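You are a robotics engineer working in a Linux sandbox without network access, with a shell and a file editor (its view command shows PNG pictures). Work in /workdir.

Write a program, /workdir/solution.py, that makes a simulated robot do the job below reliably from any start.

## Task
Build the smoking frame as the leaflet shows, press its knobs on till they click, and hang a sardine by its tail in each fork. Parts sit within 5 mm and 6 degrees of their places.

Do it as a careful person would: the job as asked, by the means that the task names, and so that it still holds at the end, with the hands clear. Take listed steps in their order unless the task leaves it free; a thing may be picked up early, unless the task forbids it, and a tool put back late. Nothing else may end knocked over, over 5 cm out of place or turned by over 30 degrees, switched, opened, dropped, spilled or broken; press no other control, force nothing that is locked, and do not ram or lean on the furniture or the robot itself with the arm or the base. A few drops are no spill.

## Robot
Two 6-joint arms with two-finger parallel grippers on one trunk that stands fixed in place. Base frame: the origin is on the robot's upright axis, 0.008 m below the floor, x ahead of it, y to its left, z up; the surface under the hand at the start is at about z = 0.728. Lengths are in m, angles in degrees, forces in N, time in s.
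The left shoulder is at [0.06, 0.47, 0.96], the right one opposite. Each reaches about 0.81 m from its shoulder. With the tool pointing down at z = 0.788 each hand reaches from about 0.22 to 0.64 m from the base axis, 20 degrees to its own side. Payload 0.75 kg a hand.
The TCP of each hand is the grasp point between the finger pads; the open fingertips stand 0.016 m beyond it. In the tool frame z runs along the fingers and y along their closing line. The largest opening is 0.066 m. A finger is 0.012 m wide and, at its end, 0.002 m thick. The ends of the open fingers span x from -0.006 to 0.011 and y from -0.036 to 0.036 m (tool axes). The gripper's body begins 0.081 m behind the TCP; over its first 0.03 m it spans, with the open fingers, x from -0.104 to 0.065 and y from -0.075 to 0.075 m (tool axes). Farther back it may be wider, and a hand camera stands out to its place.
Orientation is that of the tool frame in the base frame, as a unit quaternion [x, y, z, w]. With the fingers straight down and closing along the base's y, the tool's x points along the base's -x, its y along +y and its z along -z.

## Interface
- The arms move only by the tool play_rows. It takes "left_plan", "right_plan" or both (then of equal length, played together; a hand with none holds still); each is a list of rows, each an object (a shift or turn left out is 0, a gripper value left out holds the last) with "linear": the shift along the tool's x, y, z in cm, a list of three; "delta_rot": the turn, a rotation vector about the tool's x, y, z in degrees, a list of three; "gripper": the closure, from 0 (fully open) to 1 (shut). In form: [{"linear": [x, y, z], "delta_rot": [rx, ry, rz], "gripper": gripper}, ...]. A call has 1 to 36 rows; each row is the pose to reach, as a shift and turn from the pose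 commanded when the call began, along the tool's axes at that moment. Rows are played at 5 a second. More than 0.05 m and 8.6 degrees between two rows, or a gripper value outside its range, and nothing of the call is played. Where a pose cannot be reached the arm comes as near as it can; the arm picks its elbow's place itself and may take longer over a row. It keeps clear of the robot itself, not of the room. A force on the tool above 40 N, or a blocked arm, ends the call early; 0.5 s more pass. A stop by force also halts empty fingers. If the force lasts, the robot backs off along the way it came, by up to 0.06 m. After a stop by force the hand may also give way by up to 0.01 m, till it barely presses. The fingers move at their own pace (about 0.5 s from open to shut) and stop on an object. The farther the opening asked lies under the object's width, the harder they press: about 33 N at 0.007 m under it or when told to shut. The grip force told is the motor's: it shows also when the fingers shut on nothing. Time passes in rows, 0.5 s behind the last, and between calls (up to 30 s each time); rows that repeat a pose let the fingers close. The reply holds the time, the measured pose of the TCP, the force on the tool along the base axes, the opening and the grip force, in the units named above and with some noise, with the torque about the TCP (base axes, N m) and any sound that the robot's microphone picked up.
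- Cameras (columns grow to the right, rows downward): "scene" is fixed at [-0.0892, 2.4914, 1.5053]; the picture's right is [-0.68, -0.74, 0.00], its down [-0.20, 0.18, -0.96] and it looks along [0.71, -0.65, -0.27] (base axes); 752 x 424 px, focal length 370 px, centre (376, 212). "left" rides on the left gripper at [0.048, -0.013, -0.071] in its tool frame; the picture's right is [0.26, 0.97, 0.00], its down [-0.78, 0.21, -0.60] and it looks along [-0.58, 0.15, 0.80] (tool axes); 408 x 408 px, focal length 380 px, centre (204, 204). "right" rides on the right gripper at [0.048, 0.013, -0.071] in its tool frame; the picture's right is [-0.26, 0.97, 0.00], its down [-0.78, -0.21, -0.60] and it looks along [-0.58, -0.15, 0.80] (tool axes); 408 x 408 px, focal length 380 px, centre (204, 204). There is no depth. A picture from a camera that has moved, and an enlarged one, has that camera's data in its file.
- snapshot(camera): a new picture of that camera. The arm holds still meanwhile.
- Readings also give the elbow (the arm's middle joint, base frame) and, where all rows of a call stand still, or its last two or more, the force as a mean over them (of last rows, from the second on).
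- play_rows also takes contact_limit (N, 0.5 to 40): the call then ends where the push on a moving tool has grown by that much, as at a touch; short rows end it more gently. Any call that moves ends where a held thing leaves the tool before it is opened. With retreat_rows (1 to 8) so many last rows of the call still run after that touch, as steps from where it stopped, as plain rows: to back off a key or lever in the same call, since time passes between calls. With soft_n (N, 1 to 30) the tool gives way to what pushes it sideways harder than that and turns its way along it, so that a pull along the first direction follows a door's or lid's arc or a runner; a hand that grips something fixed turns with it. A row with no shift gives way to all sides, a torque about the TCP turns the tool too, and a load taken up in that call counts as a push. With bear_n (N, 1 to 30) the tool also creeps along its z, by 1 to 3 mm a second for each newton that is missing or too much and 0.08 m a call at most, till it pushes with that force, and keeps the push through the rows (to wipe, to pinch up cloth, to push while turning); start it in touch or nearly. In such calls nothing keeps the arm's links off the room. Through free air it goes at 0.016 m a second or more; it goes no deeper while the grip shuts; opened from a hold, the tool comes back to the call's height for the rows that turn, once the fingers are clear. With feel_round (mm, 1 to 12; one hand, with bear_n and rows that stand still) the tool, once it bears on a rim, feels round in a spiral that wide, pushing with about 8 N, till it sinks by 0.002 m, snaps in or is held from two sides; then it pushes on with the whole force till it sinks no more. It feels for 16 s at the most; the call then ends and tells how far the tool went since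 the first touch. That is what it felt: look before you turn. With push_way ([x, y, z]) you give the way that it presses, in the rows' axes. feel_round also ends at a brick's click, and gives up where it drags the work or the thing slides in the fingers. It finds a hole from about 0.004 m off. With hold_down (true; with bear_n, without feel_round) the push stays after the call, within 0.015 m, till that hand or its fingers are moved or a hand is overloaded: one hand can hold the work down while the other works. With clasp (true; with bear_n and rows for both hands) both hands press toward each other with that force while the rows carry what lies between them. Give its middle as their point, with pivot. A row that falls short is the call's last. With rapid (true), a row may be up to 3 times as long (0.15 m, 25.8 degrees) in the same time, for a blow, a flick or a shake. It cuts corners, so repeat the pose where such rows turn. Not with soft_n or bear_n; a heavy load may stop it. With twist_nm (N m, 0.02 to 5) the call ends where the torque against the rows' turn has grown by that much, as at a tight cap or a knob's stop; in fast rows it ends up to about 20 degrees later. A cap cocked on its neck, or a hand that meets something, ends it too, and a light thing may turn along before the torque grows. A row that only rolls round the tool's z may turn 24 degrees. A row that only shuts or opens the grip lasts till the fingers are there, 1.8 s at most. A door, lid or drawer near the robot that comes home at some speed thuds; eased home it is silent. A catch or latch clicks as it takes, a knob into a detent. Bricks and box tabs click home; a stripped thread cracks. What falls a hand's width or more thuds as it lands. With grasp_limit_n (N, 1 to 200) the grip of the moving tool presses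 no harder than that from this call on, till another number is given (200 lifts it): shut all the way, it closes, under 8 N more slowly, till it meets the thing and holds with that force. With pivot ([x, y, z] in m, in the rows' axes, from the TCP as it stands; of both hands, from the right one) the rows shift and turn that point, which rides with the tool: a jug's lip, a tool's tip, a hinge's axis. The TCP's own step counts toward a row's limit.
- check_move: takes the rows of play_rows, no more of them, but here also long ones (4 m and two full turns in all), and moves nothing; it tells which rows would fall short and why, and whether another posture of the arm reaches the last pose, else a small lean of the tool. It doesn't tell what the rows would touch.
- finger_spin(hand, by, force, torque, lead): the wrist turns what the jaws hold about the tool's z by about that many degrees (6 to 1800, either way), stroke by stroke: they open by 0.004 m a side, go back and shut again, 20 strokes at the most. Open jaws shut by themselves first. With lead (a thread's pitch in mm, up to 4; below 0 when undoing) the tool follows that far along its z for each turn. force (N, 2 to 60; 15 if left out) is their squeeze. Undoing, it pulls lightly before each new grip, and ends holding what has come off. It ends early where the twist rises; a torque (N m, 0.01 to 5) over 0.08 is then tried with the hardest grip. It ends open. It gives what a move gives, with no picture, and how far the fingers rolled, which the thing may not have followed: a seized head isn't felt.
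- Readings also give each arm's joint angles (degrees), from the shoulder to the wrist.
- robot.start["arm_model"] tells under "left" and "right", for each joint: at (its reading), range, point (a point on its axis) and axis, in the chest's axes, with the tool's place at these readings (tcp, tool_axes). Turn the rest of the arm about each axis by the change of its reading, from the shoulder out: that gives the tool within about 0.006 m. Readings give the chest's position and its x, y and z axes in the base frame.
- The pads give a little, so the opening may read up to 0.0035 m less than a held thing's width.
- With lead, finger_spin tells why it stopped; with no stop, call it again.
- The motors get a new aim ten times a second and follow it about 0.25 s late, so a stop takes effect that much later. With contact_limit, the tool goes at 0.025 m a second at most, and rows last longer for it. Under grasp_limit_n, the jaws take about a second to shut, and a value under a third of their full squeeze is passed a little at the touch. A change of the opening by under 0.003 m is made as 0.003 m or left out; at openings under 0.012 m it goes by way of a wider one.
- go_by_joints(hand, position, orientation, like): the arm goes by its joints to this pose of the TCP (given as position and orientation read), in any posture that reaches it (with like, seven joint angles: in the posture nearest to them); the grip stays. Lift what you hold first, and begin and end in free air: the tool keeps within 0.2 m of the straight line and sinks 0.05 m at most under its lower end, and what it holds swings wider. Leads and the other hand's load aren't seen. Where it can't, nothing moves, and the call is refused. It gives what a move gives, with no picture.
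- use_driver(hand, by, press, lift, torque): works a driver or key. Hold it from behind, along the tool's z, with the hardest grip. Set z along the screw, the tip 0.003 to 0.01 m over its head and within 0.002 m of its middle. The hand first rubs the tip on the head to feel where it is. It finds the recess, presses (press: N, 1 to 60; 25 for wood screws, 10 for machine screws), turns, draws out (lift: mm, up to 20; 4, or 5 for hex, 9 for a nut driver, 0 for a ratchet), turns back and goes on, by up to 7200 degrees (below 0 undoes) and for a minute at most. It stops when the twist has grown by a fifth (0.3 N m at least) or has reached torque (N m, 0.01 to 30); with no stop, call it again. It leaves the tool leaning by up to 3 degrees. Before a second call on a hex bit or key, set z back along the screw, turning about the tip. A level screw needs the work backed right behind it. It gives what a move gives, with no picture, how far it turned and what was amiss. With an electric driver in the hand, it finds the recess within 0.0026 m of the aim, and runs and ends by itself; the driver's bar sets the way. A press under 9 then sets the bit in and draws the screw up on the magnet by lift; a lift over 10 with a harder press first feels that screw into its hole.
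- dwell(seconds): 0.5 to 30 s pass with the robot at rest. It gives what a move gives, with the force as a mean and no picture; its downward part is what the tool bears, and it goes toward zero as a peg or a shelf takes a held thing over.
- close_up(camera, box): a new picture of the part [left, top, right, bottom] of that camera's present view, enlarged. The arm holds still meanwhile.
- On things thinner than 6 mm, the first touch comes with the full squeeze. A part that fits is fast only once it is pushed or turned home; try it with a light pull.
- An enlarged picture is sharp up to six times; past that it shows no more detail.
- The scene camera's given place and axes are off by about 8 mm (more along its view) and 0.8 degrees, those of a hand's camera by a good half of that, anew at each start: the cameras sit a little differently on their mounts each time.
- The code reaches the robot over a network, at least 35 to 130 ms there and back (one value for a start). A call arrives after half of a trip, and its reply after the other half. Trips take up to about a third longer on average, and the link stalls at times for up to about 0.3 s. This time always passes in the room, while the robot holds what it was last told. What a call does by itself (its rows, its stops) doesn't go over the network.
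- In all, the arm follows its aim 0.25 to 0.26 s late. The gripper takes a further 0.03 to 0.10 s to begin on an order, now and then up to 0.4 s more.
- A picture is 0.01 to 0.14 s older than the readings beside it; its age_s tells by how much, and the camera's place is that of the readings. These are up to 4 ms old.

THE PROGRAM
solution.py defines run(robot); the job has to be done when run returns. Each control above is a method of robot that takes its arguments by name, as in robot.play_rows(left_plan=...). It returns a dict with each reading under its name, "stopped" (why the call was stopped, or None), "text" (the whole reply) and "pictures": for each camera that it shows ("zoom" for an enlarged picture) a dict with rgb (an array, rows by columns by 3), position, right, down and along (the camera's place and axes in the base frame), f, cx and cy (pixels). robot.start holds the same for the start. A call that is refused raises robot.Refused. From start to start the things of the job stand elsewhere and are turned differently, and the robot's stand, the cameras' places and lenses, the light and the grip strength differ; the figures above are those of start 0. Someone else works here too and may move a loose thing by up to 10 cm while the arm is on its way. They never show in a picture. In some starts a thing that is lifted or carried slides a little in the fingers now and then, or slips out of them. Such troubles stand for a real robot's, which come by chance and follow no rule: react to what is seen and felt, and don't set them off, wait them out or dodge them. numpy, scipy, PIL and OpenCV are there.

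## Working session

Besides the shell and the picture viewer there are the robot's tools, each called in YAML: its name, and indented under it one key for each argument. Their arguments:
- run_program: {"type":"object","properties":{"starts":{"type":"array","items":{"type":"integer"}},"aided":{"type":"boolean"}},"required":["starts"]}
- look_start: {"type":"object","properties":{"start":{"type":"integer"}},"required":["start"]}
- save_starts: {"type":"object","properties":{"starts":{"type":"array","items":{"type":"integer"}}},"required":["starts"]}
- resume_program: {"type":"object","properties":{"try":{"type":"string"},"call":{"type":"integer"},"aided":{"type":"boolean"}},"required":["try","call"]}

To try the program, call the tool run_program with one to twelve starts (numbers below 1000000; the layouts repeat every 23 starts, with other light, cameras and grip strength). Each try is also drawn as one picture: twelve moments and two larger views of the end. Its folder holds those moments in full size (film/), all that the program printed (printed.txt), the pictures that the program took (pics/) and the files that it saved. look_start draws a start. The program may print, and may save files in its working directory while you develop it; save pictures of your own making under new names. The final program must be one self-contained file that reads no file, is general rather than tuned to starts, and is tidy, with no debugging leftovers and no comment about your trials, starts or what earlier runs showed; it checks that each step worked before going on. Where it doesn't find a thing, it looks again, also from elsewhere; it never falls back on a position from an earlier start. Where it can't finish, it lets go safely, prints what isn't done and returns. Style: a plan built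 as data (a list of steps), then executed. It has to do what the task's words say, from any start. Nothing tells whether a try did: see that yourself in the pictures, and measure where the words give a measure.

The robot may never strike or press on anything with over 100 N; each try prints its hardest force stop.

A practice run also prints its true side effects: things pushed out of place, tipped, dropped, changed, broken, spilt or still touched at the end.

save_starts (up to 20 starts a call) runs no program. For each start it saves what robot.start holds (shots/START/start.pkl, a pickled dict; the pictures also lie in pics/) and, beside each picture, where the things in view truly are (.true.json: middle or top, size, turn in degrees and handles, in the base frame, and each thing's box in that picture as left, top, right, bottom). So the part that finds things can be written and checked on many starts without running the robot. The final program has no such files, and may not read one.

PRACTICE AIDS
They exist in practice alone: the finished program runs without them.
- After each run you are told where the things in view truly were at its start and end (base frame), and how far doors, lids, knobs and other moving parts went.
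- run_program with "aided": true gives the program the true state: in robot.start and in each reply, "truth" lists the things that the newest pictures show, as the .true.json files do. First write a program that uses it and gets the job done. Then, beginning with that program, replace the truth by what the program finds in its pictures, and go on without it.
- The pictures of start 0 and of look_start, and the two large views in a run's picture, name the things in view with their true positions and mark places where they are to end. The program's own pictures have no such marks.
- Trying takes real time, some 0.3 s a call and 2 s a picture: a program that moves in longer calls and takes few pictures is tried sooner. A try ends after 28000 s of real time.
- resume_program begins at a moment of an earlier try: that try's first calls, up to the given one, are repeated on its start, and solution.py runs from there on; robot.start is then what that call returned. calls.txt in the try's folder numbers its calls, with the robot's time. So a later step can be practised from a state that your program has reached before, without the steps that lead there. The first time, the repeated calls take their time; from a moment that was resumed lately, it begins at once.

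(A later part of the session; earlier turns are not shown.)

```bash
cd /workdir && cat src/j_work.py; cat exp/harness.py exp/dbg.py exp/truthlib.py exp/t31.py exp/t42.py
```

```text
# ---------------------------------------------------------------------------
# Doing the steps
# ---------------------------------------------------------------------------

class Job:
    TRIES = 14
    LOOKS = (0.5, 0), (0.44, 0.3), (0.36, 0.8)   # for each look, the score that counts as seen and how much wider it is

    def __init__(self, robot):
        self.eyes = Finder(robot)
        self.room = self.eyes.room
        self.planner = Planner(self.room)
        self.frame = Frame()
        self.lost, self.fumbles = [], 0

    def reach(self, choice):
        """Bring the open fingers round a thing, after a last look at it."""
        arm, thing, grip = choice.arm, choice.thing, choice.grip
        self.eyes.park(self.room.other(arm))
        self.eyes.travel(arm, choice.pick.postures[0])
        fit = self.eyes.measure([arm.snapshot()], thing, pose((thing.pose @ grip.tool)[:3, 3]), (3, 3, 0.7, 0, 0, 1.5))
        if norm(fit.x[:3]) > 7 * MM:
            raise Lost(thing)
        tool = thing.pose @ grip.tool
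        arm.way_out = [tool @ BACK_OFF]
        arm.line(tool @ offset(z=-20), grip=grip.opening)
        arm.settle(tool @ offset(z=-20), frame=tool[:3, :3])
        arm.line(tool, step=0.005)
        arm.settle(tool, (1.5, 1, 1), (1.5, 1.5, 1.5), frame=tool[:3, :3], tries=2)

    def slide(self, choice, parts):
        """Draw some joined parts over the table."""
        arm, grip = choice.arm, choice.grip
        print('  slide', arm.side, choice.thing.kind.name, round(choice.cost, 1), (grip.tool[:3, 3] / MM).round(), (choice.pick.postures[1] / DEG).round(), 'call', self.eyes.robot.n)  # DEBUG
        self.reach(choice)
        if grip.width:
            arm.shut(choice.thing.kind.squeeze)
        before = arm.tool
        arm.haul([before @ T for T in choice.pick.way])
        change = arm.tool @ inv(before)
        change = flat_pose(*arm.tool[:2, 3], 0, yaw_of(change)) @ flat_pose(*-before[:2, 3], 0, 0)
        for part in parts:
            part.pose = change @ part.pose
        print('  slid', parts[0].pose[:3, 3], yaw_of(parts[0].pose) / DEG)  # DEBUG
        self.lost.append(parts[0])
        arm.way_out = [arm.tool @ BACK_OFF]
        arm.open(grip.opening)
        if not grip.width:
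            arm.way_out = [shifted(arm.tool, (0.008 * unit(arm.tool[:3, 2] * (1, 1, 0)) + z * EZ)) for z in (0, 0.03)]
        arm.withdraw()

    def take(self, choice):
        """Grip a thing and lift it."""
        arm, thing = choice.arm, choice.thing
        self.reach(choice)
        arm.held, thing.grip, self.fumbles = thing, choice.grip, 0
        arm.shut(thing.kind.squeeze)
        arm.check_hold()
        arm.line(*lifted(thing.pose @ thing.grip.tool))
        arm.way_out = []

    def fetch(self, step):
        """Take up a thing for the step or, where the hands don't reach, slide it or the frame nearer."""
        planner, frame = self.planner, self.frame
        choice, things = planner.choose([other for other in frame.steps if other.kind is step.kind and not other.thing],
                                        [thing for thing in self.room.all(step.kind) if thing not in frame.whole()])
        awkward = abs(frame.base.pose[0, 0]) > 0.45 if step.kind is POST else step.kind is BAR and (not choice or choice.cost > 6)
        if awkward and (drag := planner.bring_round(frame)):
            self.slide(drag, frame.whole())
        elif choice := choice or planner.roundabout(step, things):
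            self.take(choice)
        elif drag := planner.draw_nearer(things):
            self.slide(drag, [drag.thing])
        elif drag := planner.bring_round(frame):
            self.slide(drag, frame.whole())
        else:
            raise Trouble("no hand can bring it")

    def compare(self, watcher, step, thing, expected, sigma):
        """Measure a thing against its place; expected() tells its likely pose and the frame of sigma."""
        used = []
        for least, widening in self.LOOKS:
            spots = [spot + widening * (spot - spot.mean(0)) for spot in step.spots(thing)]
            pictures = self.eyes.photograph(watcher, [thing] + step.mates(), spots, step.rises, used)
            measure = functools.partial(self.eyes.measure, pictures, least=least)
            used += pictures
            try:
                step.sight_place(measure)
                thing.pose, frame = expected()
                return measure(thing, frame, sigma)
            except Lost as lost:
                missing = lost.thing
        raise Lost(missing)

    def observe(self, arm, step):
        """Let the other hand's camera find how the held thing stands to its place."""
        arm.check_hold()
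        thing = arm.held
        thing.pose = arm.tool @ inv(thing.grip.tool)
        self.compare(self.room.other(arm), step, thing, lambda: (thing.pose, arm.tool @ offset(z=10)), step.slip)
        thing.grip = thing.grip._replace(tool=inv(thing.pose) @ arm.tool)

    @staticmethod
    def feel_toward(arm, start, end):
        """Go on in short stages; False if something stands in the way."""
        stages = math.ceil(gap(start, end)[0] / 0.011)
        for k in range(stages):
            goal = between(start, end, (k + 1) / stages)
            arm.line(goal, step=0.0025, free=False)
            lag = (goal - arm.tool)[:3, 3] @ unit((end - start)[:3, 3])
            print('   lag', round(lag / MM, 1), ((goal - arm.tool)[:3, 3] / MM).round(1), arm.force)  # DEBUG
            if lag > 5 * MM:
                return False
        return True

    def put(self, arm, step, option):
        """Bring the held thing into its place."""
        thing, way = arm.held, option.way

        def tools(poses):
            return [step.place() @ T @ thing.grip.tool for T in poses]

        self.eyes.travel(arm, option.postures[0])
        arm.bound_for = option.postures
        self.observe(arm, step)
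        if np.any(vec(*gap(arm.tool, tools(way.path)[0])) > (15 * MM, 10 * DEG)):
            raise Trouble("it has shifted in the hand")
        entry = tools(way.entry)
        if entry:
            for tool in entry + tools(way.core)[:1]:
                arm.line(tool)
                arm.way_out.insert(0, tool)
            self.observe(arm, step)
        for _ in range(4):
            hover, gate, end = tools(way.core)
            distance, angle = gap(arm.tool, hover)
            print('  hover off', round(distance / MM, 1), round(angle / DEG, 1))  # DEBUG
            if distance < 8 * MM and angle < 6 * DEG:
                arm.way_out = [gate, hover] + entry[::-1]
                arm.line(hover, gate, step=0.004)
                arm.settle(gate, step.slack, step.twist_slack, apply(inv(thing.grip.tool), vec(*step.tip) * MM), step.place()[:3, :3])
                if self.feel_toward(arm, gate, end):
                    self.observe(arm, step)
                    miss = norm(thing.point(*step.tip) - apply(step.place() @ way.core[-1], vec(*step.tip) * MM))
                    print('  end off', round(miss / MM, 1), vec(*gap(arm.tool, tools(way.core)[-1])) / (MM, DEG))  # DEBUG
                    if miss < 6 * MM:
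                        break
                arm.line(gate, free=False)
            arm.line(hover)
            arm.way_out = entry[::-1]
            self.observe(arm, step)
        else:
            raise Trouble("it does not go in")
        if way.close:
            arm.line(*tools(way.close), step=0.003, turn=2 * DEG, free=False)

    def let_go(self, arm):
        thing = arm.held
        thing.pose = arm.tool @ inv(thing.grip.tool)
        arm.open(thing.grip.opening)
        arm.held, arm.bound_for, arm.way_out = None, [], [arm.tool @ BACK_OFF]
        arm.withdraw()

    def set_down(self, arm, option):
        """Lay the held thing on the mat."""
        tool = option.way @ arm.held.grip.tool
        self.eyes.travel(arm, option.postures[-1])
        arm.way_out = lifted(tool)
        arm.line(lifted(tool)[0], shifted(tool, 11 * MM * EZ))
        self.feel_toward(arm, shifted(tool, 11 * MM * EZ), shifted(tool, MM * EZ))
        self.let_go(arm)

    def confirm(self, step):
        """Look whether a thing that was let go sits in its place."""
        thing = step.thing

        def expected():
            seat = step.seat(thing)
            return seat, pose(apply(seat, vec(*step.tip) * MM), step.place()[:3, :3])
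        try:
            miss = self.compare(step.watcher, step, thing, expected, step.play).x[:6] / np.repeat((MM, DEG), 3)
        except Lost as lost:
            step.thing = None if lost.thing is thing else thing
            raise
        print('  sits', miss.round(1))  # DEBUG
        if np.any(np.abs(miss) > step.allowed):
            step.thing = None
            raise Trouble("it sits askew")
        step.done = True

    def attempt(self, step):
        """Take up a thing for the step and put it in its place or, if that hand can't, hand it over."""
        if not any(arm.held for arm in self.room.arms):
            self.fetch(step)
        arm = next((arm for arm in self.room.arms if arm.held), None)
        if not arm:
            return
        thing = arm.held
        self.eyes.park(self.room.other(arm))
        option = self.planner.putting(arm, step)(thing.grip)
        print('  put', arm.side, option and (round(option.cost, 1), (option.postures[-2] / DEG).round()), 'call', self.eyes.robot.n)  # DEBUG
        self.fumbles += 1
        if option is None or self.fumbles % 3 == 0:
            self.set_down(arm, self.planner.relay(step, [Choice(0, arm, thing, thing.grip, None)])[1])
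            return
        self.put(arm, step, option)
        step.finish(arm)
        step.thing, step.watcher = thing, self.room.other(arm)
        self.let_go(arm)

    def recover(self):
        """Draw the hands back into free air, and find again what has moved or fallen."""
        for arm in self.room.arms:
            arm.bound_for = []
            if arm.held and not arm.holds():
                self.lost.append(arm.held)
                self.let_go(arm)
            arm.withdraw()
        while self.lost:
            thing = self.lost[0]
            if thing in self.frame.whole():
                group = self.frame.group([self.frame.base] + self.frame.parts(TROUGH))
                group.members = self.frame.whole()
                self.eyes.relocate(group)
                self.frame.move(group.pose, group.members)
            elif not any(arm.held is thing for arm in self.room.arms):
                self.eyes.relocate(thing)
            self.lost = [other for other in self.lost if other is not thing]

    def build(self):
        self.frame.base = self.eyes.survey()
        while self.frame.open_steps():
            step = self.frame.open_steps()[0]
            if step.tries == self.TRIES:
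                raise Trouble(f"{step} was tried {step.tries} times")
            self.planner.whim = 0.7 * max(step.tries - 1, 0)
            step.tries += 1
            print(step, 'try', step.tries, 'call', self.eyes.robot.n)  # DEBUG
            try:
                self.recover()
                if not step.thing:
                    self.attempt(step)
                if step.thing:
                    self.confirm(step)
            except Trouble as trouble:
                print(f"{step}: {trouble}")
                if isinstance(trouble, Lost):
                    self.lost.append(trouble.thing)

    def clear_hands(self):
        for arm in self.room.arms:
            with contextlib.suppress(Trouble):
                self.eyes.park(arm)


def run(robot):
    job = Job(robot)
    try:
        job.build()
    except Trouble as trouble:
        print(f"Giving up: {trouble}")
    job.clear_hands()
    for step in job.frame.open_steps():
        print(f"Not done: {step}")

import pickle, time, traceback
class Logger:
    def __init__(self, robot):
        self._r=robot; self.start=robot.start; self.Refused=robot.Refused; self.n=0; self.tag=None; self.imgs={}
        self.log=[dict(n=0,name='start',kw={},reply=self._strip(robot.start),tag=None)]
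    def _strip(self,r):
        for c,p in r.get('pictures',{}).items(): self.imgs[(self.n,c)]=cv2.imencode('.jpg',np.ascontiguousarray(p['rgb'][...,::-1]),[cv2.IMWRITE_JPEG_QUALITY,96,cv2.IMWRITE_JPEG_SAMPLING_FACTOR,cv2.IMWRITE_JPEG_SAMPLING_FACTOR_444])[1].tobytes()
        d=dict(r); d['pictures']={c:{k:v for k,v in p.items() if k!='rgb'} for c,p in r.get('pictures',{}).items()}
        return d
    def note(self,**kw): self.log.append(dict(n=self.n,name='note',kw=kw,reply=None,tag=None))
    def __getattr__(self,name):
        f=getattr(self._r,name)
        def g(**kw):
            self.n+=1
            try: r=f(**kw)
            except self.Refused as e:
                self.log.append(dict(n=self.n,name=name,kw=kw,reply=None,refused=str(e),tag=self.tag)); raise
            self.log.append(dict(n=self.n,name=name,kw=kw,reply=self._strip(r),tag=self.tag)); return r
        return g
    def save(self): pickle.dump(self.log,open('log.pkl','wb')); pickle.dump(self.imgs,open('imgs.pkl','wb'))
_run=run
def run(robot):
    import sys
    L=Logger(robot);out=sys.stdout;sys.stdout=open('out.txt','w',buffering=1);err=None
    np.set_printoptions(precision=4,suppress=True,linewidth=200)
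    try: _run(L)
    except Exception: err=traceback.format_exc();print(err)
    finally: sys.stdout.close();sys.stdout=out;L.save()
    if err: print(err[-600:])

_measure=Eyes.measure
def measure(self,pictures,thing,frame,sigma,*a,**k):
    before=thing.pose;n=self.robot.n
    rec=dict(fit=thing.kind.name,guess=before,frame=frame,sigma=sigma,pics=[p.n for p in pictures],wobble=pictures[0].wobble,cams=[p.camera for p in pictures],tools={a.side:(a.tool,a.width) for a in self.arms},things=[(t.kind.name,t.pose) for t in self.room.things if t not in thing.members],members=[(t.kind.name,t.pose) for t in thing.members])
    try: f=_measure(self,pictures,thing,frame,sigma,*a,**k)
    except Lost: self.robot.note(pose=None,**rec);print('    LOST',thing.kind.name,n);raise
    self.robot.note(pose=f.pose,score=f.score,places=[s.place(f.x) for s in f.sightings],**rec)
    print('    fit',n,thing.kind.name if thing.members[0] is thing else 'anchor',(f.x[:6]/np.repeat((MM,DEG),3)).round(1),round(f.score,2));return f
Eyes.measure=measure
_develop=Arm.develop
def develop(self,data):
    p=_develop(self,data);p.n=getattr(self.robot,'n',0);return p
Arm.develop=develop
_settle=Arm.settle
def settle(self,*a,**k):
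    n=self.robot.n;r=_settle(self,*a,**k);print('    settle',self.robot.n-n,round(r,2));return r
Arm.settle=settle
_shut=Arm.shut
def shut(self,*a,**k):
    _shut(self,*a,**k);print('    shut',round(self.width/MM,1))
Arm.shut=shut
_calibrate=Lookout.calibrate
def calibrate(self):
    base=_calibrate(self);self.robot.note(errors={a.side:a.errors for a in self.arms},base=base);return base
Lookout.calibrate=calibrate
_sweep=Lookout.sweep
def sweep(self,*a):
    ps=_sweep(self,*a);self.robot.note(sweep=[p.n for p in ps]);print('  sweep',len(ps),self.robot.n);return ps
Lookout.sweep=sweep
_attempt=Job.attempt
def state(J):
    R=J.room;ix=lambda t:R.things.index(t) if t else None
    J.eyes.robot.note(state=[(t.kind.name,t.pose,t.grip and tuple(t.grip)) for t in R.things],mat=R.mat,unknown=R.unknown,table=R.table,steps=[ix(s.thing) for s in J.frame.steps],
        arms={a.side:dict(errors=a.errors,aim=a.aim,command=a.command,command_known=a.command_known,band_shift=a.band_shift.copy(),motors=a.motors,width=a.width,held=ix(a.held)) for a in R.arms})
def attempt(self,step):
    state(self);_attempt(self,step)
Job.attempt=attempt
_clear=Job.clear_hands
def clear_hands(self):
    _clear(self);state(self);print('END',self.eyes.robot.n,'cpu',round(time.process_time()))
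Job.clear_hands=clear_hands

NAMES={'frame base':BASE,'frame post':POST,'drip trough':TROUGH,'fork bar':BAR,'lock knob':KNOB,'brined sardine':SARDINE,'bar rest':REST,'post cradle':CRADLE,'brining board':BOARD,'leaflet':LEAFLET}
def truth_thing(t,shift=0):
    k=NAMES.get(t['name'])
    if k is None: return None
    Y=flat_pose(*(vec(*t['centre'])+shift),t['yaw']*DEG)
    if k is POST: T=Y@pose(rotation=rot(-EX*t['tilt']*DEG))@pose((0,0,-.1175))
    elif k is BAR: T=Y@pose((0,.022,-.006))
    elif k is SARDINE: T=Y
    else: T=Y@pose((0,0,-t['size'][2]/2))
    return Thing(k,T)
import os; os.environ['OMP_NUM_THREADS']='1';os.environ['OPENBLAS_NUM_THREADS']='1'
import sys; sys.path.insert(0,'/workdir')
from off import *
exec(open('exp/truthlib.py').read())
LAY,BS=pickle.load(open('my/lay.pkl','rb'));KN={k.name:k for k in NAMES.values()}
log,pics=load('016')
def world(s):
    L=Lookout(Fake(log,pics));B=BS[s];R=L.room;R.table=B[2,3];R.unknown=[]
    R.things=[Thing(KN[n],B@T) for n,T in LAY[s%23] if n!='leaflet']
    b=[t.middle for t in R.all(BOARD)];bar=R.all(BAR)[0];M=flat_pose(*bar.pose[:2,3],R.table,yaw_of(bar.pose)+math.pi/2)
    R.mat=bundle([block(M,(-100,-600,-999),(600,600,999))])
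    F=Frame();F.base=R.all(BASE)[0]
    return L,F,Planner(R)
class Dry(Job):
    def __init__(J,L,F,P): J.eyes,J.frame,J.planner,J.room=L,F,P,L.room;J.out='';J.c=None;J.trace=[]
    def slide(J,c,parts):
        T=c.thing.pose@c.grip.tool;ch=T@c.pick.way[-1]@inv(T)
        for p in parts: p.pose=ch@p.pose
        J.out+='D' if parts[0].kind is BASE else 'd';J.trace.append([Thing(t.kind,t.pose) for t in J.room.things])
    def take(J,c): J.c=c
def one(s,keep=None):
    L,F,P=world(s);R=L.room;out=[];t0=time.time();J=Dry(L,F,P)
    for st in F.steps:
        J.out='';J.c=None;things=[t for t in R.all(st.kind) if t not in F.whole()]
        try:
            for k in range(9):
                if not J.c: J.fetch(st)
            if not J.c: raise Trouble()
            c=J.c;th=c.thing;p=P.putting(c.arm,st)(c.grip)
            out.append(J.out+(f'{c.arm.side[0]}{c.cost:.0f}' if p else 'rel'))
        except Trouble:
            if not things: out.append('---');continue
            th=things[0];pk=any(P.picks(a,t) for a in R.arms for t in things);pt=any(f(g) for f in[P.putting(a,st) for a in R.arms] for g in st.kind.grips)
            out.append(J.out+('REL' if pk and pt else 'PUT' if pk else 'PIK' if pt else 'NON'))
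        st.thing=th;th.pose=st.seat(th)
    if keep is not None: keep+=J.trace
    B=F.base.pose
    return f'{s:3d} L{s%23:<2d} {BS[s][0,3]:.2f} {BS[s][1,3]:+.2f} {yaw_of(BS[s])/DEG:4.0f} '+' '.join(out)+(f' -> {B[0,3]:.2f} {B[1,3]:.2f} {yaw_of(B)/DEG:.0f}' if 'D' in ''.join(out) else '')+f' {time.time()-t0:.0f}s'
UNIQ=list({(s%23,round(BS[s][0,3]/.02),round(BS[s][1,3]/.02)):s for s in sorted(BS,reverse=True) if BS[s] is not None}.values())
if __name__=='__main__':
    import multiprocessing as mp
    ss=[int(a) for a in sys.argv[1:]] or sorted(UNIQ,key=lambda s:(s%23,s))
    with mp.Pool(2) as p:
        for r in p.imap(one,ss): print(r,flush=True)
"""per stand: things that can't be picked even alone; handles feasible"""
exec(open('/workdir/exp/t31.py').read().split("if __name__")[0])
def chk(s):
    L,F,P=world(s);R=L.room;out=[];allt=list(R.things)
    for t in allt:
        if not t.kind.grips: continue
        R.things=[o for o in allt if o is t or o.kind is not t.kind or o.middle[0]>t.middle[0]]
        if any(P.picks(a,t) for a in R.arms): continue
        a=min(R.arms,key=lambda a:norm(a.kin.shoulder-t.middle));g=R.gauge(without=[t]);d=t.middle-a.kin.shoulder
        H=[t.pose@h.tool for h in t.kind.handles]
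        n0=sum(1 for T in H if T[2,2]<-.4 and a.kin.solutions(T));n=sum(1 for T,h in zip(H,t.kind.handles) if T[2,2]<-.4 and P.rate(a,[T@BACK_OFF,T],h.opening,g))
        out.append(f'{t.kind.name[:4]} {norm(d[:2]):.2f}/{wrap(yaw_of(t.pose)-math.atan2(d[1],d[0]))/DEG:.0f} {n0},{n},{"ok" if P.draw_nearer([t]) else "NO"}')
    return f'{s}: '+' | '.join(out) if out else ''
if __name__=='__main__':
    import multiprocessing as mp
    with mp.Pool(2) as p:
        for r in p.imap(chk,[int(a) for a in sys.argv[1:]] or sorted(UNIQ,key=lambda s:(s%23,s))):
            if r: print(r,flush=True)
```

```bash
cd /workdir && ./build.sh exp/none.py && cat exp/o.sh && cat exp/show.py exp/calls.py exp/tr.py exp/top.py && ls runs | tail -5 && df -h . | tail -1
```

```text
#!/bin/bash
# brief view of a run's output: o.sh run [from-pattern]
D=/workdir/runs/$1; [ -d $D ] || D=$(ls -d $D*); for d in $D; do echo "== $(basename $d)"; sed -n "/${2:-.}/,\$p" $d/out.txt | grep -vE "^    (settle|[a-z ]+ [01]\.[0-9]+ [01]\.)" | grep -vE "${3:-^$}" | sed 's/np.float64//; s/ mm along the frame//g; s/array//; s/  */ /g' | cut -c1-170; done
"""show.py run n[:kind] ... : overlays of the recorded fits at these calls"""
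exec(open('/workdir/exp/refit.py').read().split("if __name__")[0])
out=[];cache={}
for arg in sys.argv[1:]:
    if not arg.isdigit() or len(arg)==3 and arg[0]=='0': run=arg;R=list(records(run));continue
    ims=None
    for n,r,make in R:
        if n==int(arg):
            ps,sc=make();k=KN[r['fit']];F=Fit(shape_of(r),ps,r['guess'],r['frame'],r['sigma'],sc)
            print(run,n,k.name,round(F.score,2),np.round(F.scores,2),(F.x[:6]/np.repeat((MM,DEG),3)).round(1),[len(s.at) for s in F.sightings])
            S=350
            if ims is None: ims=[cv2.resize(np.ascontiguousarray(p.rgb[...,::-1]),(S,S),interpolation=cv2.INTER_AREA) for p in ps]
            for s,im in zip(F.sightings,ims):
                s.measure(F.x,4)
                for a,g in zip(s.at,s.support(F.x,1.5)):
                    u,v=np.round((a+.5)*S/s.picture.size[0]-.5).astype(int);im[v:v+1+(g<=.4),u:u+1+(g<=.4)]=(0,255,255) if g>0.4 else (0,0,255)
    cv2.putText(ims[0],arg,(3,16),0,.6,(255,255,0),2);out+=ims
mont('/workdir/my/a.png',out,4)
import sys; sys.path.insert(0,'/workdir')
from dev import *
log,_=load(sys.argv[1]);a,b=int(sys.argv[2]),int(sys.argv[3])
import re
KN=re.compile(r'^(time_s|(left|right)[_ ](position|orientation|wrist_force|mean force|ft_torque|width|grip_force|joint angles|elbow|joints allow)|chest|head)')
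for e in log:
    if a<=e['n']<=b and e['name']!='note':
        r=e['reply'];kw=e['kw'];s=kw.get('hand') or kw.get('camera') or ('left' if 'left_plan' in kw else 'right')
        if r is None: print(e['n'],e['name'],s,'REFUSED',e['refused']);continue
        if s+'_position' not in r: print(e['n'],e['name'],s);continue
        print(e['n'],e['name'][:4],s[0],len(kw.get(s+'_plan',[])),r['time_s'],r[s+'_position'],np.delete(r[s+'_joint angles'],2).tolist(),r[s+'_wrist_force'],r[s+'_width'],np.delete(np.round(kw['like']),2).tolist() if 'like' in kw else '',[l for l in r['text'].split('\n') if not KN.match(l)] or '')
"""where the truth of things changed"""
import sys; sys.path.insert(0,'/workdir')
from dev import *
log,_=load(sys.argv[1]);name=sys.argv[2];a,b=(int(sys.argv[3]),int(sys.argv[4])) if len(sys.argv)>3 else (0,1e9);seen=[]
for e in log:
    for t in ((e['reply'] or {}).get('truth') or []):
        k=(tuple(t['centre']),t['yaw'],t['tilt'])
        if name in t['name'] and k not in seen:
            seen.append(k)
            if a<=e['n']<=b: print(e['n'],e['name'][:5],t['name'],*k)
exec(open('/workdir/exp/t31.py').read().split("def one")[0])
def top(things,title,S=330,k=260):
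    im=np.full((S-60,S+130,3),255,np.uint8);px=lambda p:(int((S+130)/2-p[1]*k),int(S-60-(p[0])*k))
    for y in(.47,-.47):
        cv2.circle(im,px((.06,y)),4,(0,0,0),-1);cv2.circle(im,px((.06,y)),int(.66*k),(200,200,200),1)
    cv2.line(im,px((.18,-1)),px((.18,1)),(0,0,0))
    for t in things:
        for lo,hi in t.kind.boxes:
            P=apply(t.pose,np.array(list(itertools.product(*zip(lo,hi))))*MM)
            c={BASE:(0,0,255),SARDINE:(255,0,0),TROUGH:(0,150,0),BAR:(200,0,200),LEAFLET:(0,180,180)}.get(t.kind,(80,80,80))
            cv2.polylines(im,[cv2.convexHull(np.array([px(p) for p in P]))],True,c,1)
    cv2.putText(im,title,(3,14),0,.5,(0,0,0),1);return im
if __name__=='__main__':
    ims=[top([Thing(KN[n],BS[s]@T) for n,T in LAY[s%23]],f'{s} L{s%23}') for s in map(int,sys.argv[1:])]
    while len(ims)%3: ims.append(ims[0]*0+255)
    cv2.imwrite('my/b.png',np.vstack([np.hstack(ims[i:i+3]) for i in range(0,len(ims),3)]))
023_start13
023_start19
023_start2
023_start37
023_start7
/dev/vda        252G  2.8G   79G   4% /
```

run_program:
  starts: [49,18,9,5,1,7,13]
  aided: true

```text
start 49: the program ran to its end; ended at 1654 s after 729 calls; force stops 0; side effects: none; picture: runs/024_start49/film.png
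truly, at the start (base frame, m): frame base middle [0.525, -0.001, 0.735], turned -92.0 degrees; frame post middle [0.316, 0.362, 0.734], turned -8.0 degrees; drip trough middle [0.409, 0.106, 0.728], turned -88.0 degrees; frame post middle [0.269, -0.334, 0.734], turned -171.0 degrees; drip trough middle [0.39, -0.115, 0.728], turned 78.0 degrees; fork bar middle [0.299, 0.002, 0.736], turned -93.0 degrees; brined sardine middle [0.467, 0.369, 0.735], turned 79.0 degrees; brined sardine middle [0.531, 0.353, 0.735], turned 74.0 degrees; brined sardine middle [0.595, 0.338, 0.735], turned 77.0 degrees; brined sardine middle [0.416, -0.348, 0.735], turned -92.0 degrees; brined sardine middle [0.554, -0.38, 0.735], turned 104.0 degrees; brined sardine middle [0.695, -0.335, 0.725], turned -75.0 degrees; lock knob middle [0.368, 0.276, 0.732], turned -92.0 degrees; lock knob middle [0.346, -0.265, 0.732], turned 147.0 degrees; bar rest middle [0.32, 0.0, 0.723], turned -93.0 degrees; post cradle middle [0.313, 0.35, 0.725], turned -98.0 degrees
truly, at the end (base frame, m): frame base middle [0.439, 0.006, 0.735], turned -98.0 degrees; frame post middle [0.494, 0.191, 0.842], turned 157.0 degrees; drip trough middle [0.442, 0.092, 0.736], turned -98.0 degrees; frame post middle [0.444, -0.186, 0.842], turned -10.0 degrees; drip trough middle [0.419, -0.078, 0.736], turned 82.0 degrees; fork bar middle [0.445, 0.006, 0.939], turned -98.0 degrees; brined sardine middle [0.449, 0.151, 0.872], turned 29.0 degrees; brined sardine middle [0.466, 0.091, 0.87], turned -12.0 degrees; brined sardine middle [0.443, -0.082, 0.87], turned -4.0 degrees; brined sardine middle [0.435, -0.139, 0.87], turned -6.0 degrees; brined sardine middle [0.458, 0.034, 0.87], turned -15.0 degrees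; brined sardine middle [0.695, -0.335, 0.725], turned -75.0 degrees; lock knob middle [0.493, 0.191, 0.958], turned 179.0 degrees; lock knob middle [0.443, -0.185, 0.958], turned 73.0 degrees; bar rest middle [0.32, 0.001, 0.723], turned -93.0 degrees; brining board middle [0.481, -0.352, 0.721], turned -95.0 degrees

start 18: the program ran to its end; ended at 313 s after 120 calls; force stops 0; side effects: none; picture: runs/024_start18/film.png
truly, at the start (base frame, m): frame base middle [0.622, 0.29, 0.747], turned -179.0 degrees; frame post middle [0.244, 0.722, 0.747], turned -11.0 degrees; drip trough middle [0.386, 0.478, 0.741], turned -97.0 degrees; frame post middle [0.272, -0.023, 0.747], turned -175.0 degrees; drip trough middle [0.358, 0.232, 0.741], turned -92.0 degrees; fork bar middle [0.246, 0.336, 0.749], turned -85.0 degrees; brined sardine middle [0.344, 0.756, 0.748], turned -91.0 degrees; brined sardine middle [0.413, 0.768, 0.748], turned 94.0 degrees; brined sardine middle [0.523, 0.754, 0.741], turned 101.0 degrees; brined sardine middle [0.454, -0.084, 0.748], turned -78.0 degrees; brined sardine middle [0.488, 0.013, 0.748], turned -78.0 degrees; brined sardine middle [0.624, -0.025, 0.741], turned 129.0 degrees; lock knob middle [0.298, 0.572, 0.744], turned -108.0 degrees; lock knob middle [0.327, 0.076, 0.744], turned -104.0 degrees; post cradle middle [0.27, -0.01, 0.738], turned -85.0 degrees; brining board middle [0.488, 0.015, 0.734], turned -76.0 degrees
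truly, at the end (base frame, m): frame base middle [0.622, 0.29, 0.747], turned -179.0 degrees; frame post middle [0.244, 0.722, 0.747], turned -11.0 degrees; drip trough middle [0.386, 0.478, 0.741], turned -97.0 degrees; frame post middle [0.272, -0.023, 0.747], turned -175.0 degrees; drip trough middle [0.358, 0.232, 0.741], turned -92.0 degrees; fork bar middle [0.246, 0.336, 0.749], turned -85.0 degrees; brined sardine middle [0.344, 0.756, 0.748], turned -91.0 degrees; brined sardine middle [0.413, 0.768, 0.748], turned 94.0 degrees; brined sardine middle [0.523, 0.754, 0.741], turned 101.0 degrees; brined sardine middle [0.454, -0.084, 0.748], turned -78.0 degrees; brined sardine middle [0.488, 0.013, 0.748], turned -78.0 degrees; brined sardine middle [0.624, -0.025, 0.741], turned 129.0 degrees; lock knob middle [0.298, 0.572, 0.744], turned -108.0 degrees; lock knob middle [0.327, 0.076, 0.744], turned -104.0 degrees

start 9: the program ran to its end; ended at 1915 s after 790 calls; force stops 0; side effects: none; picture: runs/024_start9/film.png
truly, at the start (base frame, m): frame base middle [0.627, -0.082, 0.737], turned -88.0 degrees; frame post middle [0.399, 0.301, 0.736], turned -13.0 degrees; drip trough middle [0.508, 0.024, 0.73], turned -98.0 degrees; frame post middle [0.324, -0.412, 0.736], turned -176.0 degrees; drip trough middle [0.448, -0.165, 0.73], turned -99.0 degrees; fork bar middle [0.374, -0.058, 0.738], turned -96.0 degrees; brined sardine middle [0.577, 0.291, 0.737], turned 87.0 degrees; brined sardine middle [0.643, 0.284, 0.737], turned 82.0 degrees; brined sardine middle [0.708, 0.277, 0.737], turned 85.0 degrees; brined sardine middle [0.538, -0.431, 0.737], turned -93.0 degrees; brined sardine middle [0.604, -0.438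, 0.737], turned -98.0 degrees; brined sardine middle [0.715, -0.519, 0.732], turned -140.0 degrees; lock knob middle [0.493, 0.166, 0.734], turned -59.0 degrees; lock knob middle [0.451, -0.393, 0.734], turned -70.0 degrees; post cradle middle [0.322, -0.399, 0.727], turned -86.0 degrees; bar rest middle [0.394, -0.06, 0.725], turned -96.0 degrees
truly, at the end (base frame, m): frame base middle [0.561, -0.079, 0.737], turned -108.0 degrees; frame post middle [0.649, 0.092, 0.844], turned 121.0 degrees; drip trough middle [0.578, 0.006, 0.738], turned -107.0 degrees; frame post middle [0.534, -0.27, 0.844], turned -17.0 degrees; drip trough middle [0.527, -0.157, 0.738], turned -108.0 degrees; fork bar middle [0.571, -0.082, 0.942], turned -108.0 degrees; brined sardine middle [0.472, 0.085, 0.727], turned 155.0 degrees; brined sardine middle [0.643, 0.284, 0.737], turned 82.0 degrees; brined sardine middle [0.708, 0.277, 0.737], turned 85.0 degrees; brined sardine middle [0.433, 0.156, 0.73], turned 41.0 degrees; brined sardine middle [0.392, -0.11, 0.731], turned 116.0 degrees; brined sardine middle [0.715, -0.519, 0.732], turned -140.0 degrees; lock knob middle [0.649, 0.092, 0.961], turned -22.0 degrees; lock knob middle [0.535, -0.27, 0.961], turned 14.0 degrees

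start 5: the program ran to its end; ended at 1254 s after 520 calls; force stops 0; side effects: sf sardine3 is still touched; picture: runs/024_start5/film.png
truly, at the start (base frame, m): frame base middle [0.501, 0.022, 0.73], turned 77.0 degrees; frame post middle [0.279, 0.39, 0.729], turned -6.0 degrees; drip trough middle [0.362, 0.146, 0.723], turned -96.0 degrees; drip trough middle [0.353, -0.066, 0.723], turned -93.0 degrees; fork bar middle [0.269, 0.046, 0.731], turned -93.0 degrees; brined sardine middle [0.419, 0.37, 0.73], turned 92.0 degrees; brined sardine middle [0.49, 0.419, 0.73], turned -92.0 degrees; brined sardine middle [0.551, 0.369, 0.73], turned 90.0 degrees; brined sardine middle [0.445, -0.371, 0.73], turned -75.0 degrees; brined sardine middle [0.51, -0.357, 0.73], turned -80.0 degrees; brined sardine middle [0.59, -0.373, 0.73], turned 105.0 degrees; lock knob middle [0.339, 0.378, 0.727], turned -82.0 degrees; post cradle middle [0.255, -0.298, 0.72], turned -92.0 degrees; brining board middle [0.51, -0.355, 0.716], turned -78.0 degrees; brining board middle [0.485, 0.368, 0.716], turned -91.0 degrees; post cradle middle [0.277, 0.378, 0.72], turned -96.0 degrees
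truly, at the end (base frame, m): frame base middle [0.501, 0.022, 0.73], turned 77.0 degrees; frame post middle [0.512, 0.214, 0.837], turned -174.0 degrees; drip trough middle [0.529, 0.104, 0.731], turned -103.0 degrees; frame post middle [0.427, -0.157, 0.837], turned 48.0 degrees; drip trough middle [0.49, -0.065, 0.731], turned -103.0 degrees; fork bar middle [0.491, 0.024, 0.935], turned 77.0 degrees; brined sardine middle [0.419, 0.37, 0.73], turned 92.0 degrees; brined sardine middle [0.49, 0.419, 0.73], turned -92.0 degrees; brined sardine middle [0.551, 0.369, 0.73], turned 90.0 degrees; brined sardine middle [0.286, -0.53, 1.208], turned -16.0 degrees; brined sardine middle [0.346, -0.008, 0.72], turned -83.0 degrees; lock knob middle [0.512, 0.214, 0.953], turned 11.0 degrees

start 1: the program ran to its end; ended at 1494 s after 691 calls; force stops 0; side effects: none; picture: runs/024_start1/film.png
truly, at the start (base frame, m): frame base middle [0.536, 0.065, 0.735], turned -90.0 degrees; frame post middle [0.341, 0.451, 0.734], turned -12.0 degrees; drip trough middle [0.414, 0.168, 0.728], turned -97.0 degrees; frame post middle [0.282, -0.312, 0.734], turned -176.0 degrees; drip trough middle [0.416, -0.042, 0.728], turned -96.0 degrees; fork bar middle [0.322, 0.063, 0.736], turned -92.0 degrees; brined sardine middle [0.497, 0.48, 0.735], turned -93.0 degrees; brined sardine middle [0.567, 0.448, 0.735], turned 90.0 degrees; brined sardine middle [0.624, 0.516, 0.735], turned 96.0 degrees; brined sardine middle [0.451, -0.337, 0.735], turned -85.0 degrees; brined sardine middle [0.517, -0.335, 0.735], turned -90.0 degrees; brined sardine middle [0.663, -0.338, 0.73], turned -11.0 degrees; lock knob middle [0.44, 0.291, 0.732], turned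 -58.0 degrees; lock knob middle [0.356, -0.186, 0.732], turned -174.0 degrees; post cradle middle [0.337, 0.439, 0.725], turned -102.0 degrees; post cradle middle [0.28, -0.299, 0.725], turned -86.0 degrees
truly, at the end (base frame, m): frame base middle [0.536, 0.065, 0.735], turned -90.0 degrees; frame post middle [0.565, 0.256, 0.842], turned 160.0 degrees; drip trough middle [0.526, 0.15, 0.736], turned -89.0 degrees; frame post middle [0.568, -0.125, 0.842], turned 1.0 degrees; drip trough middle [0.527, -0.02, 0.736], turned -90.0 degrees; fork bar middle [0.542, 0.066, 0.939], turned -90.0 degrees; brined sardine middle [0.551, 0.153, 0.87], turned -3.0 degrees; brined sardine middle [0.55, 0.095, 0.87], turned 2.0 degrees; brined sardine middle [0.529, 0.211, 0.872], turned 3.0 degrees; brined sardine middle [0.552, -0.021, 0.87], turned 2.0 degrees; brined sardine middle [0.544, 0.037, 0.871], turned -2.0 degrees; brined sardine middle [0.553, -0.079, 0.87], turned 2.0 degrees; lock knob middle [0.563, 0.256, 0.958], turned -2.0 degrees; lock knob middle [0.566, -0.125, 0.958], turned -119.0 degrees

start 7: the program ran to its end; ended at 1622 s after 691 calls; force stops 0; side effects: none; picture: runs/024_start7/film.png
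truly, at the start (base frame, m): frame base middle [0.48, -0.091, 0.73], turned -83.0 degrees; frame post middle [0.225, 0.276, 0.729], turned 4.0 degrees; drip trough middle [0.344, 0.064, 0.723], turned -87.0 degrees; frame post middle [0.263, -0.458, 0.729], turned -171.0 degrees; drip trough middle [0.359, -0.203, 0.723], turned -90.0 degrees; fork bar middle [0.253, -0.084, 0.731], turned -89.0 degrees; brined sardine middle [0.408, 0.281, 0.731], turned 101.0 degrees; brined sardine middle [0.474, 0.29, 0.731], turned 96.0 degrees; brined sardine middle [0.539, 0.299, 0.731], turned 99.0 degrees; brined sardine middle [0.436, -0.515, 0.731], turned 119.0 degrees; brined sardine middle [0.495, -0.466, 0.731], turned -75.0 degrees; brined sardine middle [0.559, -0.446, 0.731], turned -72.0 degrees; lock knob middle [0.318, 0.259, 0.727], turned -87.0 degrees; lock knob middle [0.319, -0.321, 0.727], turned -100.0 degrees; brining board middle [0.495, -0.464, 0.716], turned -73.0 degrees; post cradle middle [0.26, -0.446, 0.72], turned -81.0 degrees
truly, at the end (base frame, m): frame base middle [0.48, -0.091, 0.73], turned -83.0 degrees; frame post middle [0.488, 0.102, 0.837], turned 127.0 degrees; drip trough middle [0.461, -0.005, 0.731], turned -83.0 degrees; frame post middle [0.532, -0.276, 0.837], turned 30.0 degrees; drip trough middle [0.481, -0.177, 0.731], turned -83.0 degrees; fork bar middle [0.486, -0.09, 0.935], turned -83.0 degrees; brined sardine middle [0.485, -0.002, 0.866], turned 6.0 degrees; brined sardine middle [0.453, 0.052, 0.868], turned 6.0 degrees; brined sardine middle [0.494, -0.118, 0.866], turned 3.0 degrees; brined sardine middle [0.492, -0.06, 0.866], turned 6.0 degrees; brined sardine middle [0.512, -0.233, 0.866], turned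 7.0 degrees; brined sardine middle [0.505, -0.175, 0.866], turned 6.0 degrees; lock knob middle [0.486, 0.101, 0.953], turned -18.0 degrees; lock knob middle [0.53, -0.276, 0.953], turned -5.0 degrees

start 13: the program ran to its end; ended at 1814 s after 799 calls; force stops 0; side effects: none; picture: runs/024_start13/film.png
truly, at the start (base frame, m): frame base middle [0.508, -0.005, 0.735], turned -97.0 degrees; frame post middle [0.303, 0.389, 0.734], turned -9.0 degrees; drip trough middle [0.379, 0.165, 0.728], turned -92.0 degrees; frame post middle [0.33, -0.403, 0.734], turned -177.0 degrees; drip trough middle [0.391, -0.077, 0.728], turned -92.0 degrees; fork bar middle [0.268, 0.031, 0.736], turned -96.0 degrees; brined sardine middle [0.441, 0.362, 0.735], turned 87.0 degrees; brined sardine middle [0.507, 0.355, 0.735], turned 82.0 degrees; brined sardine middle [0.623, 0.392, 0.728], turned -102.0 degrees; brined sardine middle [0.439, -0.335, 0.735], turned -93.0 degrees; brined sardine middle [0.505, -0.342, 0.735], turned -98.0 degrees; brined sardine middle [0.641, -0.349, 0.728], turned -151.0 degrees; lock knob middle [0.366, 0.321, 0.732], turned -136.0 degrees; lock knob middle [0.357, -0.246, 0.732], turned 103.0 degrees; post cradle middle [0.328, -0.391, 0.725], turned -87.0 degrees; brining board middle [0.505, -0.341, 0.721], turned -96.0 degrees
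truly, at the end (base frame, m): frame base middle [0.444, 0.011, 0.735], turned -91.0 degrees; frame post middle [0.479, 0.2, 0.842], turned 158.0 degrees; drip trough middle [0.437, 0.095, 0.736], turned -91.0 degrees; frame post middle [0.469, -0.18, 0.842], turned 17.0 degrees; drip trough middle [0.433, -0.075, 0.736], turned -91.0 degrees; fork bar middle [0.45, 0.011, 0.939], turned -91.0 degrees; brined sardine middle [0.305, 0.175, 0.725], turned 172.0 degrees; brined sardine middle [0.457, -0.076, 0.87], turned -6.0 degrees; brined sardine middle [0.623, 0.392, 0.728], turned -102.0 degrees; brined sardine middle [0.432, 0.098, 0.873], turned 13.0 degrees; brined sardine middle [0.366, -0.172, 0.725], turned -91.0 degrees; brined sardine middle [0.46, 0.04, 0.87], turned -9.0 degrees; lock knob middle [0.477, 0.2, 0.958], turned -72.0 degrees; lock knob middle [0.468, -0.18, 0.958], turned 152.0 degrees
```

```bash
cd /workdir && exp/o.sh 024_start18 && exp/o.sh 024_start13 . "^    (fit|shut)|^   (lag|bear|rest)" 
```

```text
== 024_start18
[0.5 0.7 0.6 0.3 1.1 0.7 1. 1. 0.3 0.4 0.8 0.5 1.1 2. 0.5 0.6 1.4 0.5 1.2 0.8 1.1 0.3 0.2] [0.6152 0.2922 0.7274] -179.26500359870798
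 sweep 19 116
 inspected 0.41 [ 0.2671 -0.0236 0.743 ]
 inspected 0.4 [ 0.2671 -0.0236 0.7431]
Giving up: no free way for the right arm
END 120 cpu 77
Not done: the post at -190
Not done: the post at +190
Not done: the trough at -86
Not done: the trough at +86
Not done: the fork bar at +0
Not done: the knob at -190
Not done: the knob at +190
Not done: the sardine at -145
Not done: the sardine at +145
Not done: the sardine at -87
Not done: the sardine at +87
Not done: the sardine at -29
Not done: the sardine at +29
== 024_start13
[0.4 0.4 0.6 0.5 0.8 0.4 0.9 0.3 0.4 0.2 0.6 0.4 0.4 0.6 2.5 0.5 0.8 0.6 0.6 0.3 0.7 0.5 0.4 0.6] [ 0.5116 -0.0042 0.7155] -97.3709041406861
 sweep 18 124
the post at -190 try 1 call 124
 put left ((0.1), ([ 26., 38., 111., -16., -45., 9.])) call 135
 hover off 2.6 0.8
 end off 2.1 [2.088 0.3756]
 sits [ 0. -0.2 1.5 -0.1 -0. 0. ]
the post at +190 try 1 call 169
 put right ((0.1), ([ 35., 34., 122., 15., -52., -6.])) call 179
 hover off 5.8 0.6
 end off 0.2 [0.4748 0.3013]
 sits [ 0. 0.4 1. 0.2 0.1 -0. ]
the trough at -86 try 1 call 213
 put left ((2.0), ([ 37., 55., 62., 13., 51., -68.])) call 224
 hover off 4.0 0.5
 end off 0.4 [0.6287 0.7945]
 sits [ 0.1 -0.7 0.5 0.2 -0.1 -0.3]
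the trough at +86 try 1 call 250
the trough at +86: out of reach
the trough at +86 try 2 call 251
 put right ((0.8), ([ 40., 58., 55., 0., 67., -42.])) call 261
 hover off 1.9 0.7
 end off 1.7 [1.4272 0.5352]
 sits [-0.9 0.6 0.8 -0.4 0.1 0.1]
the fork bar at +0 try 1 call 291
 slide left post 15.7 [-7. 0. 57.] [ 27. 43. 107. -15. -31. 9.] call 291
 haul [-5. 1.8 -0.4] [ 0.11 -2.62 3.45 0.51 0.25 -0.08] [11.3 -5.5 -6.7] 0.0112
 haul [-1.5 1.6 -1.3] [ 0.07 -2.75 4.78 0.64 0.14 -0.07] [12.1 -6.3 -5.7] 0.0112
 haul [ 0.6 2. -1.4] [-0.13 -2.29 4.7 -0.09 0.19 0.04] [10.3 -7.2 -5.7] 0.0112
 haul [ 0.7 2.6 -2. ] [-0.18 -1.37 4.83 0.86 0.1 -0.08] [11.2 -7.8 -0.8] 0.0112
 haul [ 0. 3.9 -2. ] [-0.36 -1.01 5.77 1.16 0.02 -0.08] [11.4 -8.2 -4.9] 0.0112
 haul [ 0.8 4.4 -2.3] [-0.57 -0.99 5.95 1.74 0.34 -0.13] [11.1 -9.1 -4. ] 0.0112
 haul [ 0.5 4.3 -2.4] [-0.88 -0.5 6.55 1.46 0.4 -0.08] [ 11. -11.3 -5. ] 0.0112
 haul [ 0.3 3.3 -2.3] [-1.02 0.56 7.02 1.76 0.24 -0.07] [ 10.9 -13.2 -4.1] 0.0112
 haul [-0.5 2. -2.4] [-1.11 1.23 7.29 1.85 0.32 -0.05] [ 11. -12.7 -2.9] 0.0112
 haul [ 0.5 1.2 -2.4] [-1.34 2.31 7.07 0.87 0.41 0.03] [ 11.2 -12.6 -1.7] 0.0112
 haul [ 0.4 1.4 -2.3] [-1.5 3.48 6.92 0.43 0.39 0.09] [ 6.4 -10.2 2. ] 0.0112
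 slid [0.4758 0.017 0.7136] -82.53115505400297
the fork bar at +0 try 2 call 314
 sweep 6 333
 put left ((0.7), ([ 36., 42., 56., 35., 58., -61.])) call 347
 hover off 11.5 1.5
 hover off 5.7 0.7
 end off 0.4 [0.4181 0.0998]
 LOST post 387
 sits [ 0.3 -0.1 0.2 1.2 -0. 0. ]
the knob at -190 try 1 call 393
 put left ((0.1), ([32., 19., 81., -2., 65., 8.])) call 405
 hover off 2.8 0.8
 LOST post 420
 LOST knob 420
 end off 0.5 [0.59 0.6657]
 LOST post 442
 LOST knob 442
 sits [-0.2 -0.3 0.6 -0.5 0.1 -0. ]
the knob at +190 try 1 call 446
 put right ((0.2), ([33., 30., 64., 1., 71., -3.])) call 456
 hover off 2.5 0.5
 LOST post 472
 end off 0.3 [0.6312 0.6704]
 sits [-0.2 -0. 0.5 0.1 -0.3 0. ]
the sardine at -145 try 1 call 487
 put left ((0.3), ([ 57., 35., 111., 78., -59., -35.])) call 495
 hover off 2.5 1.1
 end off 1.6 [1.7932 0.5435]
 sits [ 0.1 1.9 -0.7 -1.3 -0.4 0.4]
the sardine at +145 try 1 call 527
 put right ((0.3), ([ 55., 42., 108., 58., -63., -25.])) call 542
 hover off 5.0 2.3
 end off 1.9 [2.2958 0.6355]
 sits [ 3.5 -7.9 -1.7 -2.6 -0.3 -7.3]
the sardine at -87 try 1 call 575
 put right ((8.9), ([ 65., 65., 65., -132., 54., -36.])) call 586
 hover off 3.5 1.5
 end off 2.4 [2.2768 0.9606]
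 LOST sardine 615
 LOST sardine 621
 LOST sardine 627
the sardine at -87: the sardine is not to be seen where it was expected
the sardine at -87 try 2 call 627
 sweep 3 635
 put left ((1.0), ([ 61., 42., 98., -96., 62., -42.])) call 643
 hover off 4.3 6.8
 hover off 1.6 0.5
 end off 0.2 [0.6505 0.5631]
 sits [ 0.3 -0.7 0.1 -1.6 -0.4 -2.7]
the sardine at +87 try 1 call 677
 put left ((8.2), ([ 64., 64., 65., 59., -59., -42.])) call 687
 hover off 4.7 2.2
 end off 2.2 [2.7223 0.5758]
 sits [ 0.2 3.2 -1.1 -4.1 -0.1 -0.1]
the sardine at -29 try 1 call 717
 put right ((3.7), ([ 65., 55., 61., -74., 52., -76.])) call 728
 hover off 2.4 1.1
 end off 1.3 [1.3694 0.4628]
 sits [-0. 3.7 -1. -3.4 -0. -0.1]
the sardine at +29 try 1 call 757
 slide right post 5.4 [-6. -2. 57.] [ 24. 41. 112. -41. -39. 18.] call 757
 haul [-6.8 0.8 -0.5] [ 0.21 -2. 3.42 -0.19 -0. -0.03] [12.9 6.2 -0.7] 0.0112
 haul [-4.7 3.8 -0.6] [ 0.58 -2.45 4.56 -0.08 -0. -0.08] [12.5 5.5 0. ] 0.0112
 haul [-4.5 5.4 -1.1] [ 1.03 -2.12 4.71 -0.13 0.01 -0.1 ] [11.9 3.4 0.8] 0.0112
 haul [-4.4 6.9 -1.2] [ 1.59 -1.29 4.21 -0.09 0. -0.12] [12.5 1.7 -0.6] 0.0112
 haul [-7. 7.6 -1.3] [ 2.19 -0.51 4.72 -0.49 -0.24 -0.09] [13.8 -0.1 -0.1] 0.0112
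 haul [-4.1 8. -1.3] [ 2.64 0.52 3. -1.9 -0.06 0.02] [12.2 -5.5 0. ] 0.0112
 haul [-4. 8. -1.4] [ 3.11 1.67 1.3 -3.16 0.06 0.12] [ 9.9 -7.3 0.5] 0.0112
 slid [0.4569 0.0125 0.7132] -94.28377901767688
the sardine at +29 try 2 call 781
 sweep 6 798
the sardine at +29: no hand can bring it
the sardine at +29 try 3 call 798
the sardine at +29: no hand can bring it
the sardine at +29 try 4 call 798
the sardine at +29: no hand can bring it
the sardine at +29 try 5 call 798
the sardine at +29: no hand can bring it
the sardine at +29 try 6 call 798
the sardine at +29: no hand can bring it
the sardine at +29 try 7 call 798
the sardine at +29: no hand can bring it
the sardine at +29 try 8 call 798
the sardine at +29: no hand can bring it
the sardine at +29 try 9 call 798
the sardine at +29: no hand can bring it
the sardine at +29 try 10 call 798
the sardine at +29: no hand can bring it
the sardine at +29 try 11 call 798
the sardine at +29: no hand can bring it
the sardine at +29 try 12 call 798
the sardine at +29: no hand can bring it
the sardine at +29 try 13 call 798
the sardine at +29: no hand can bring it
the sardine at +29 try 14 call 798
the sardine at +29: no hand can bring it
Giving up: the sardine at +29 was tried 14 times
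END 799 cpu 253
Not done: the sardine at +29
```

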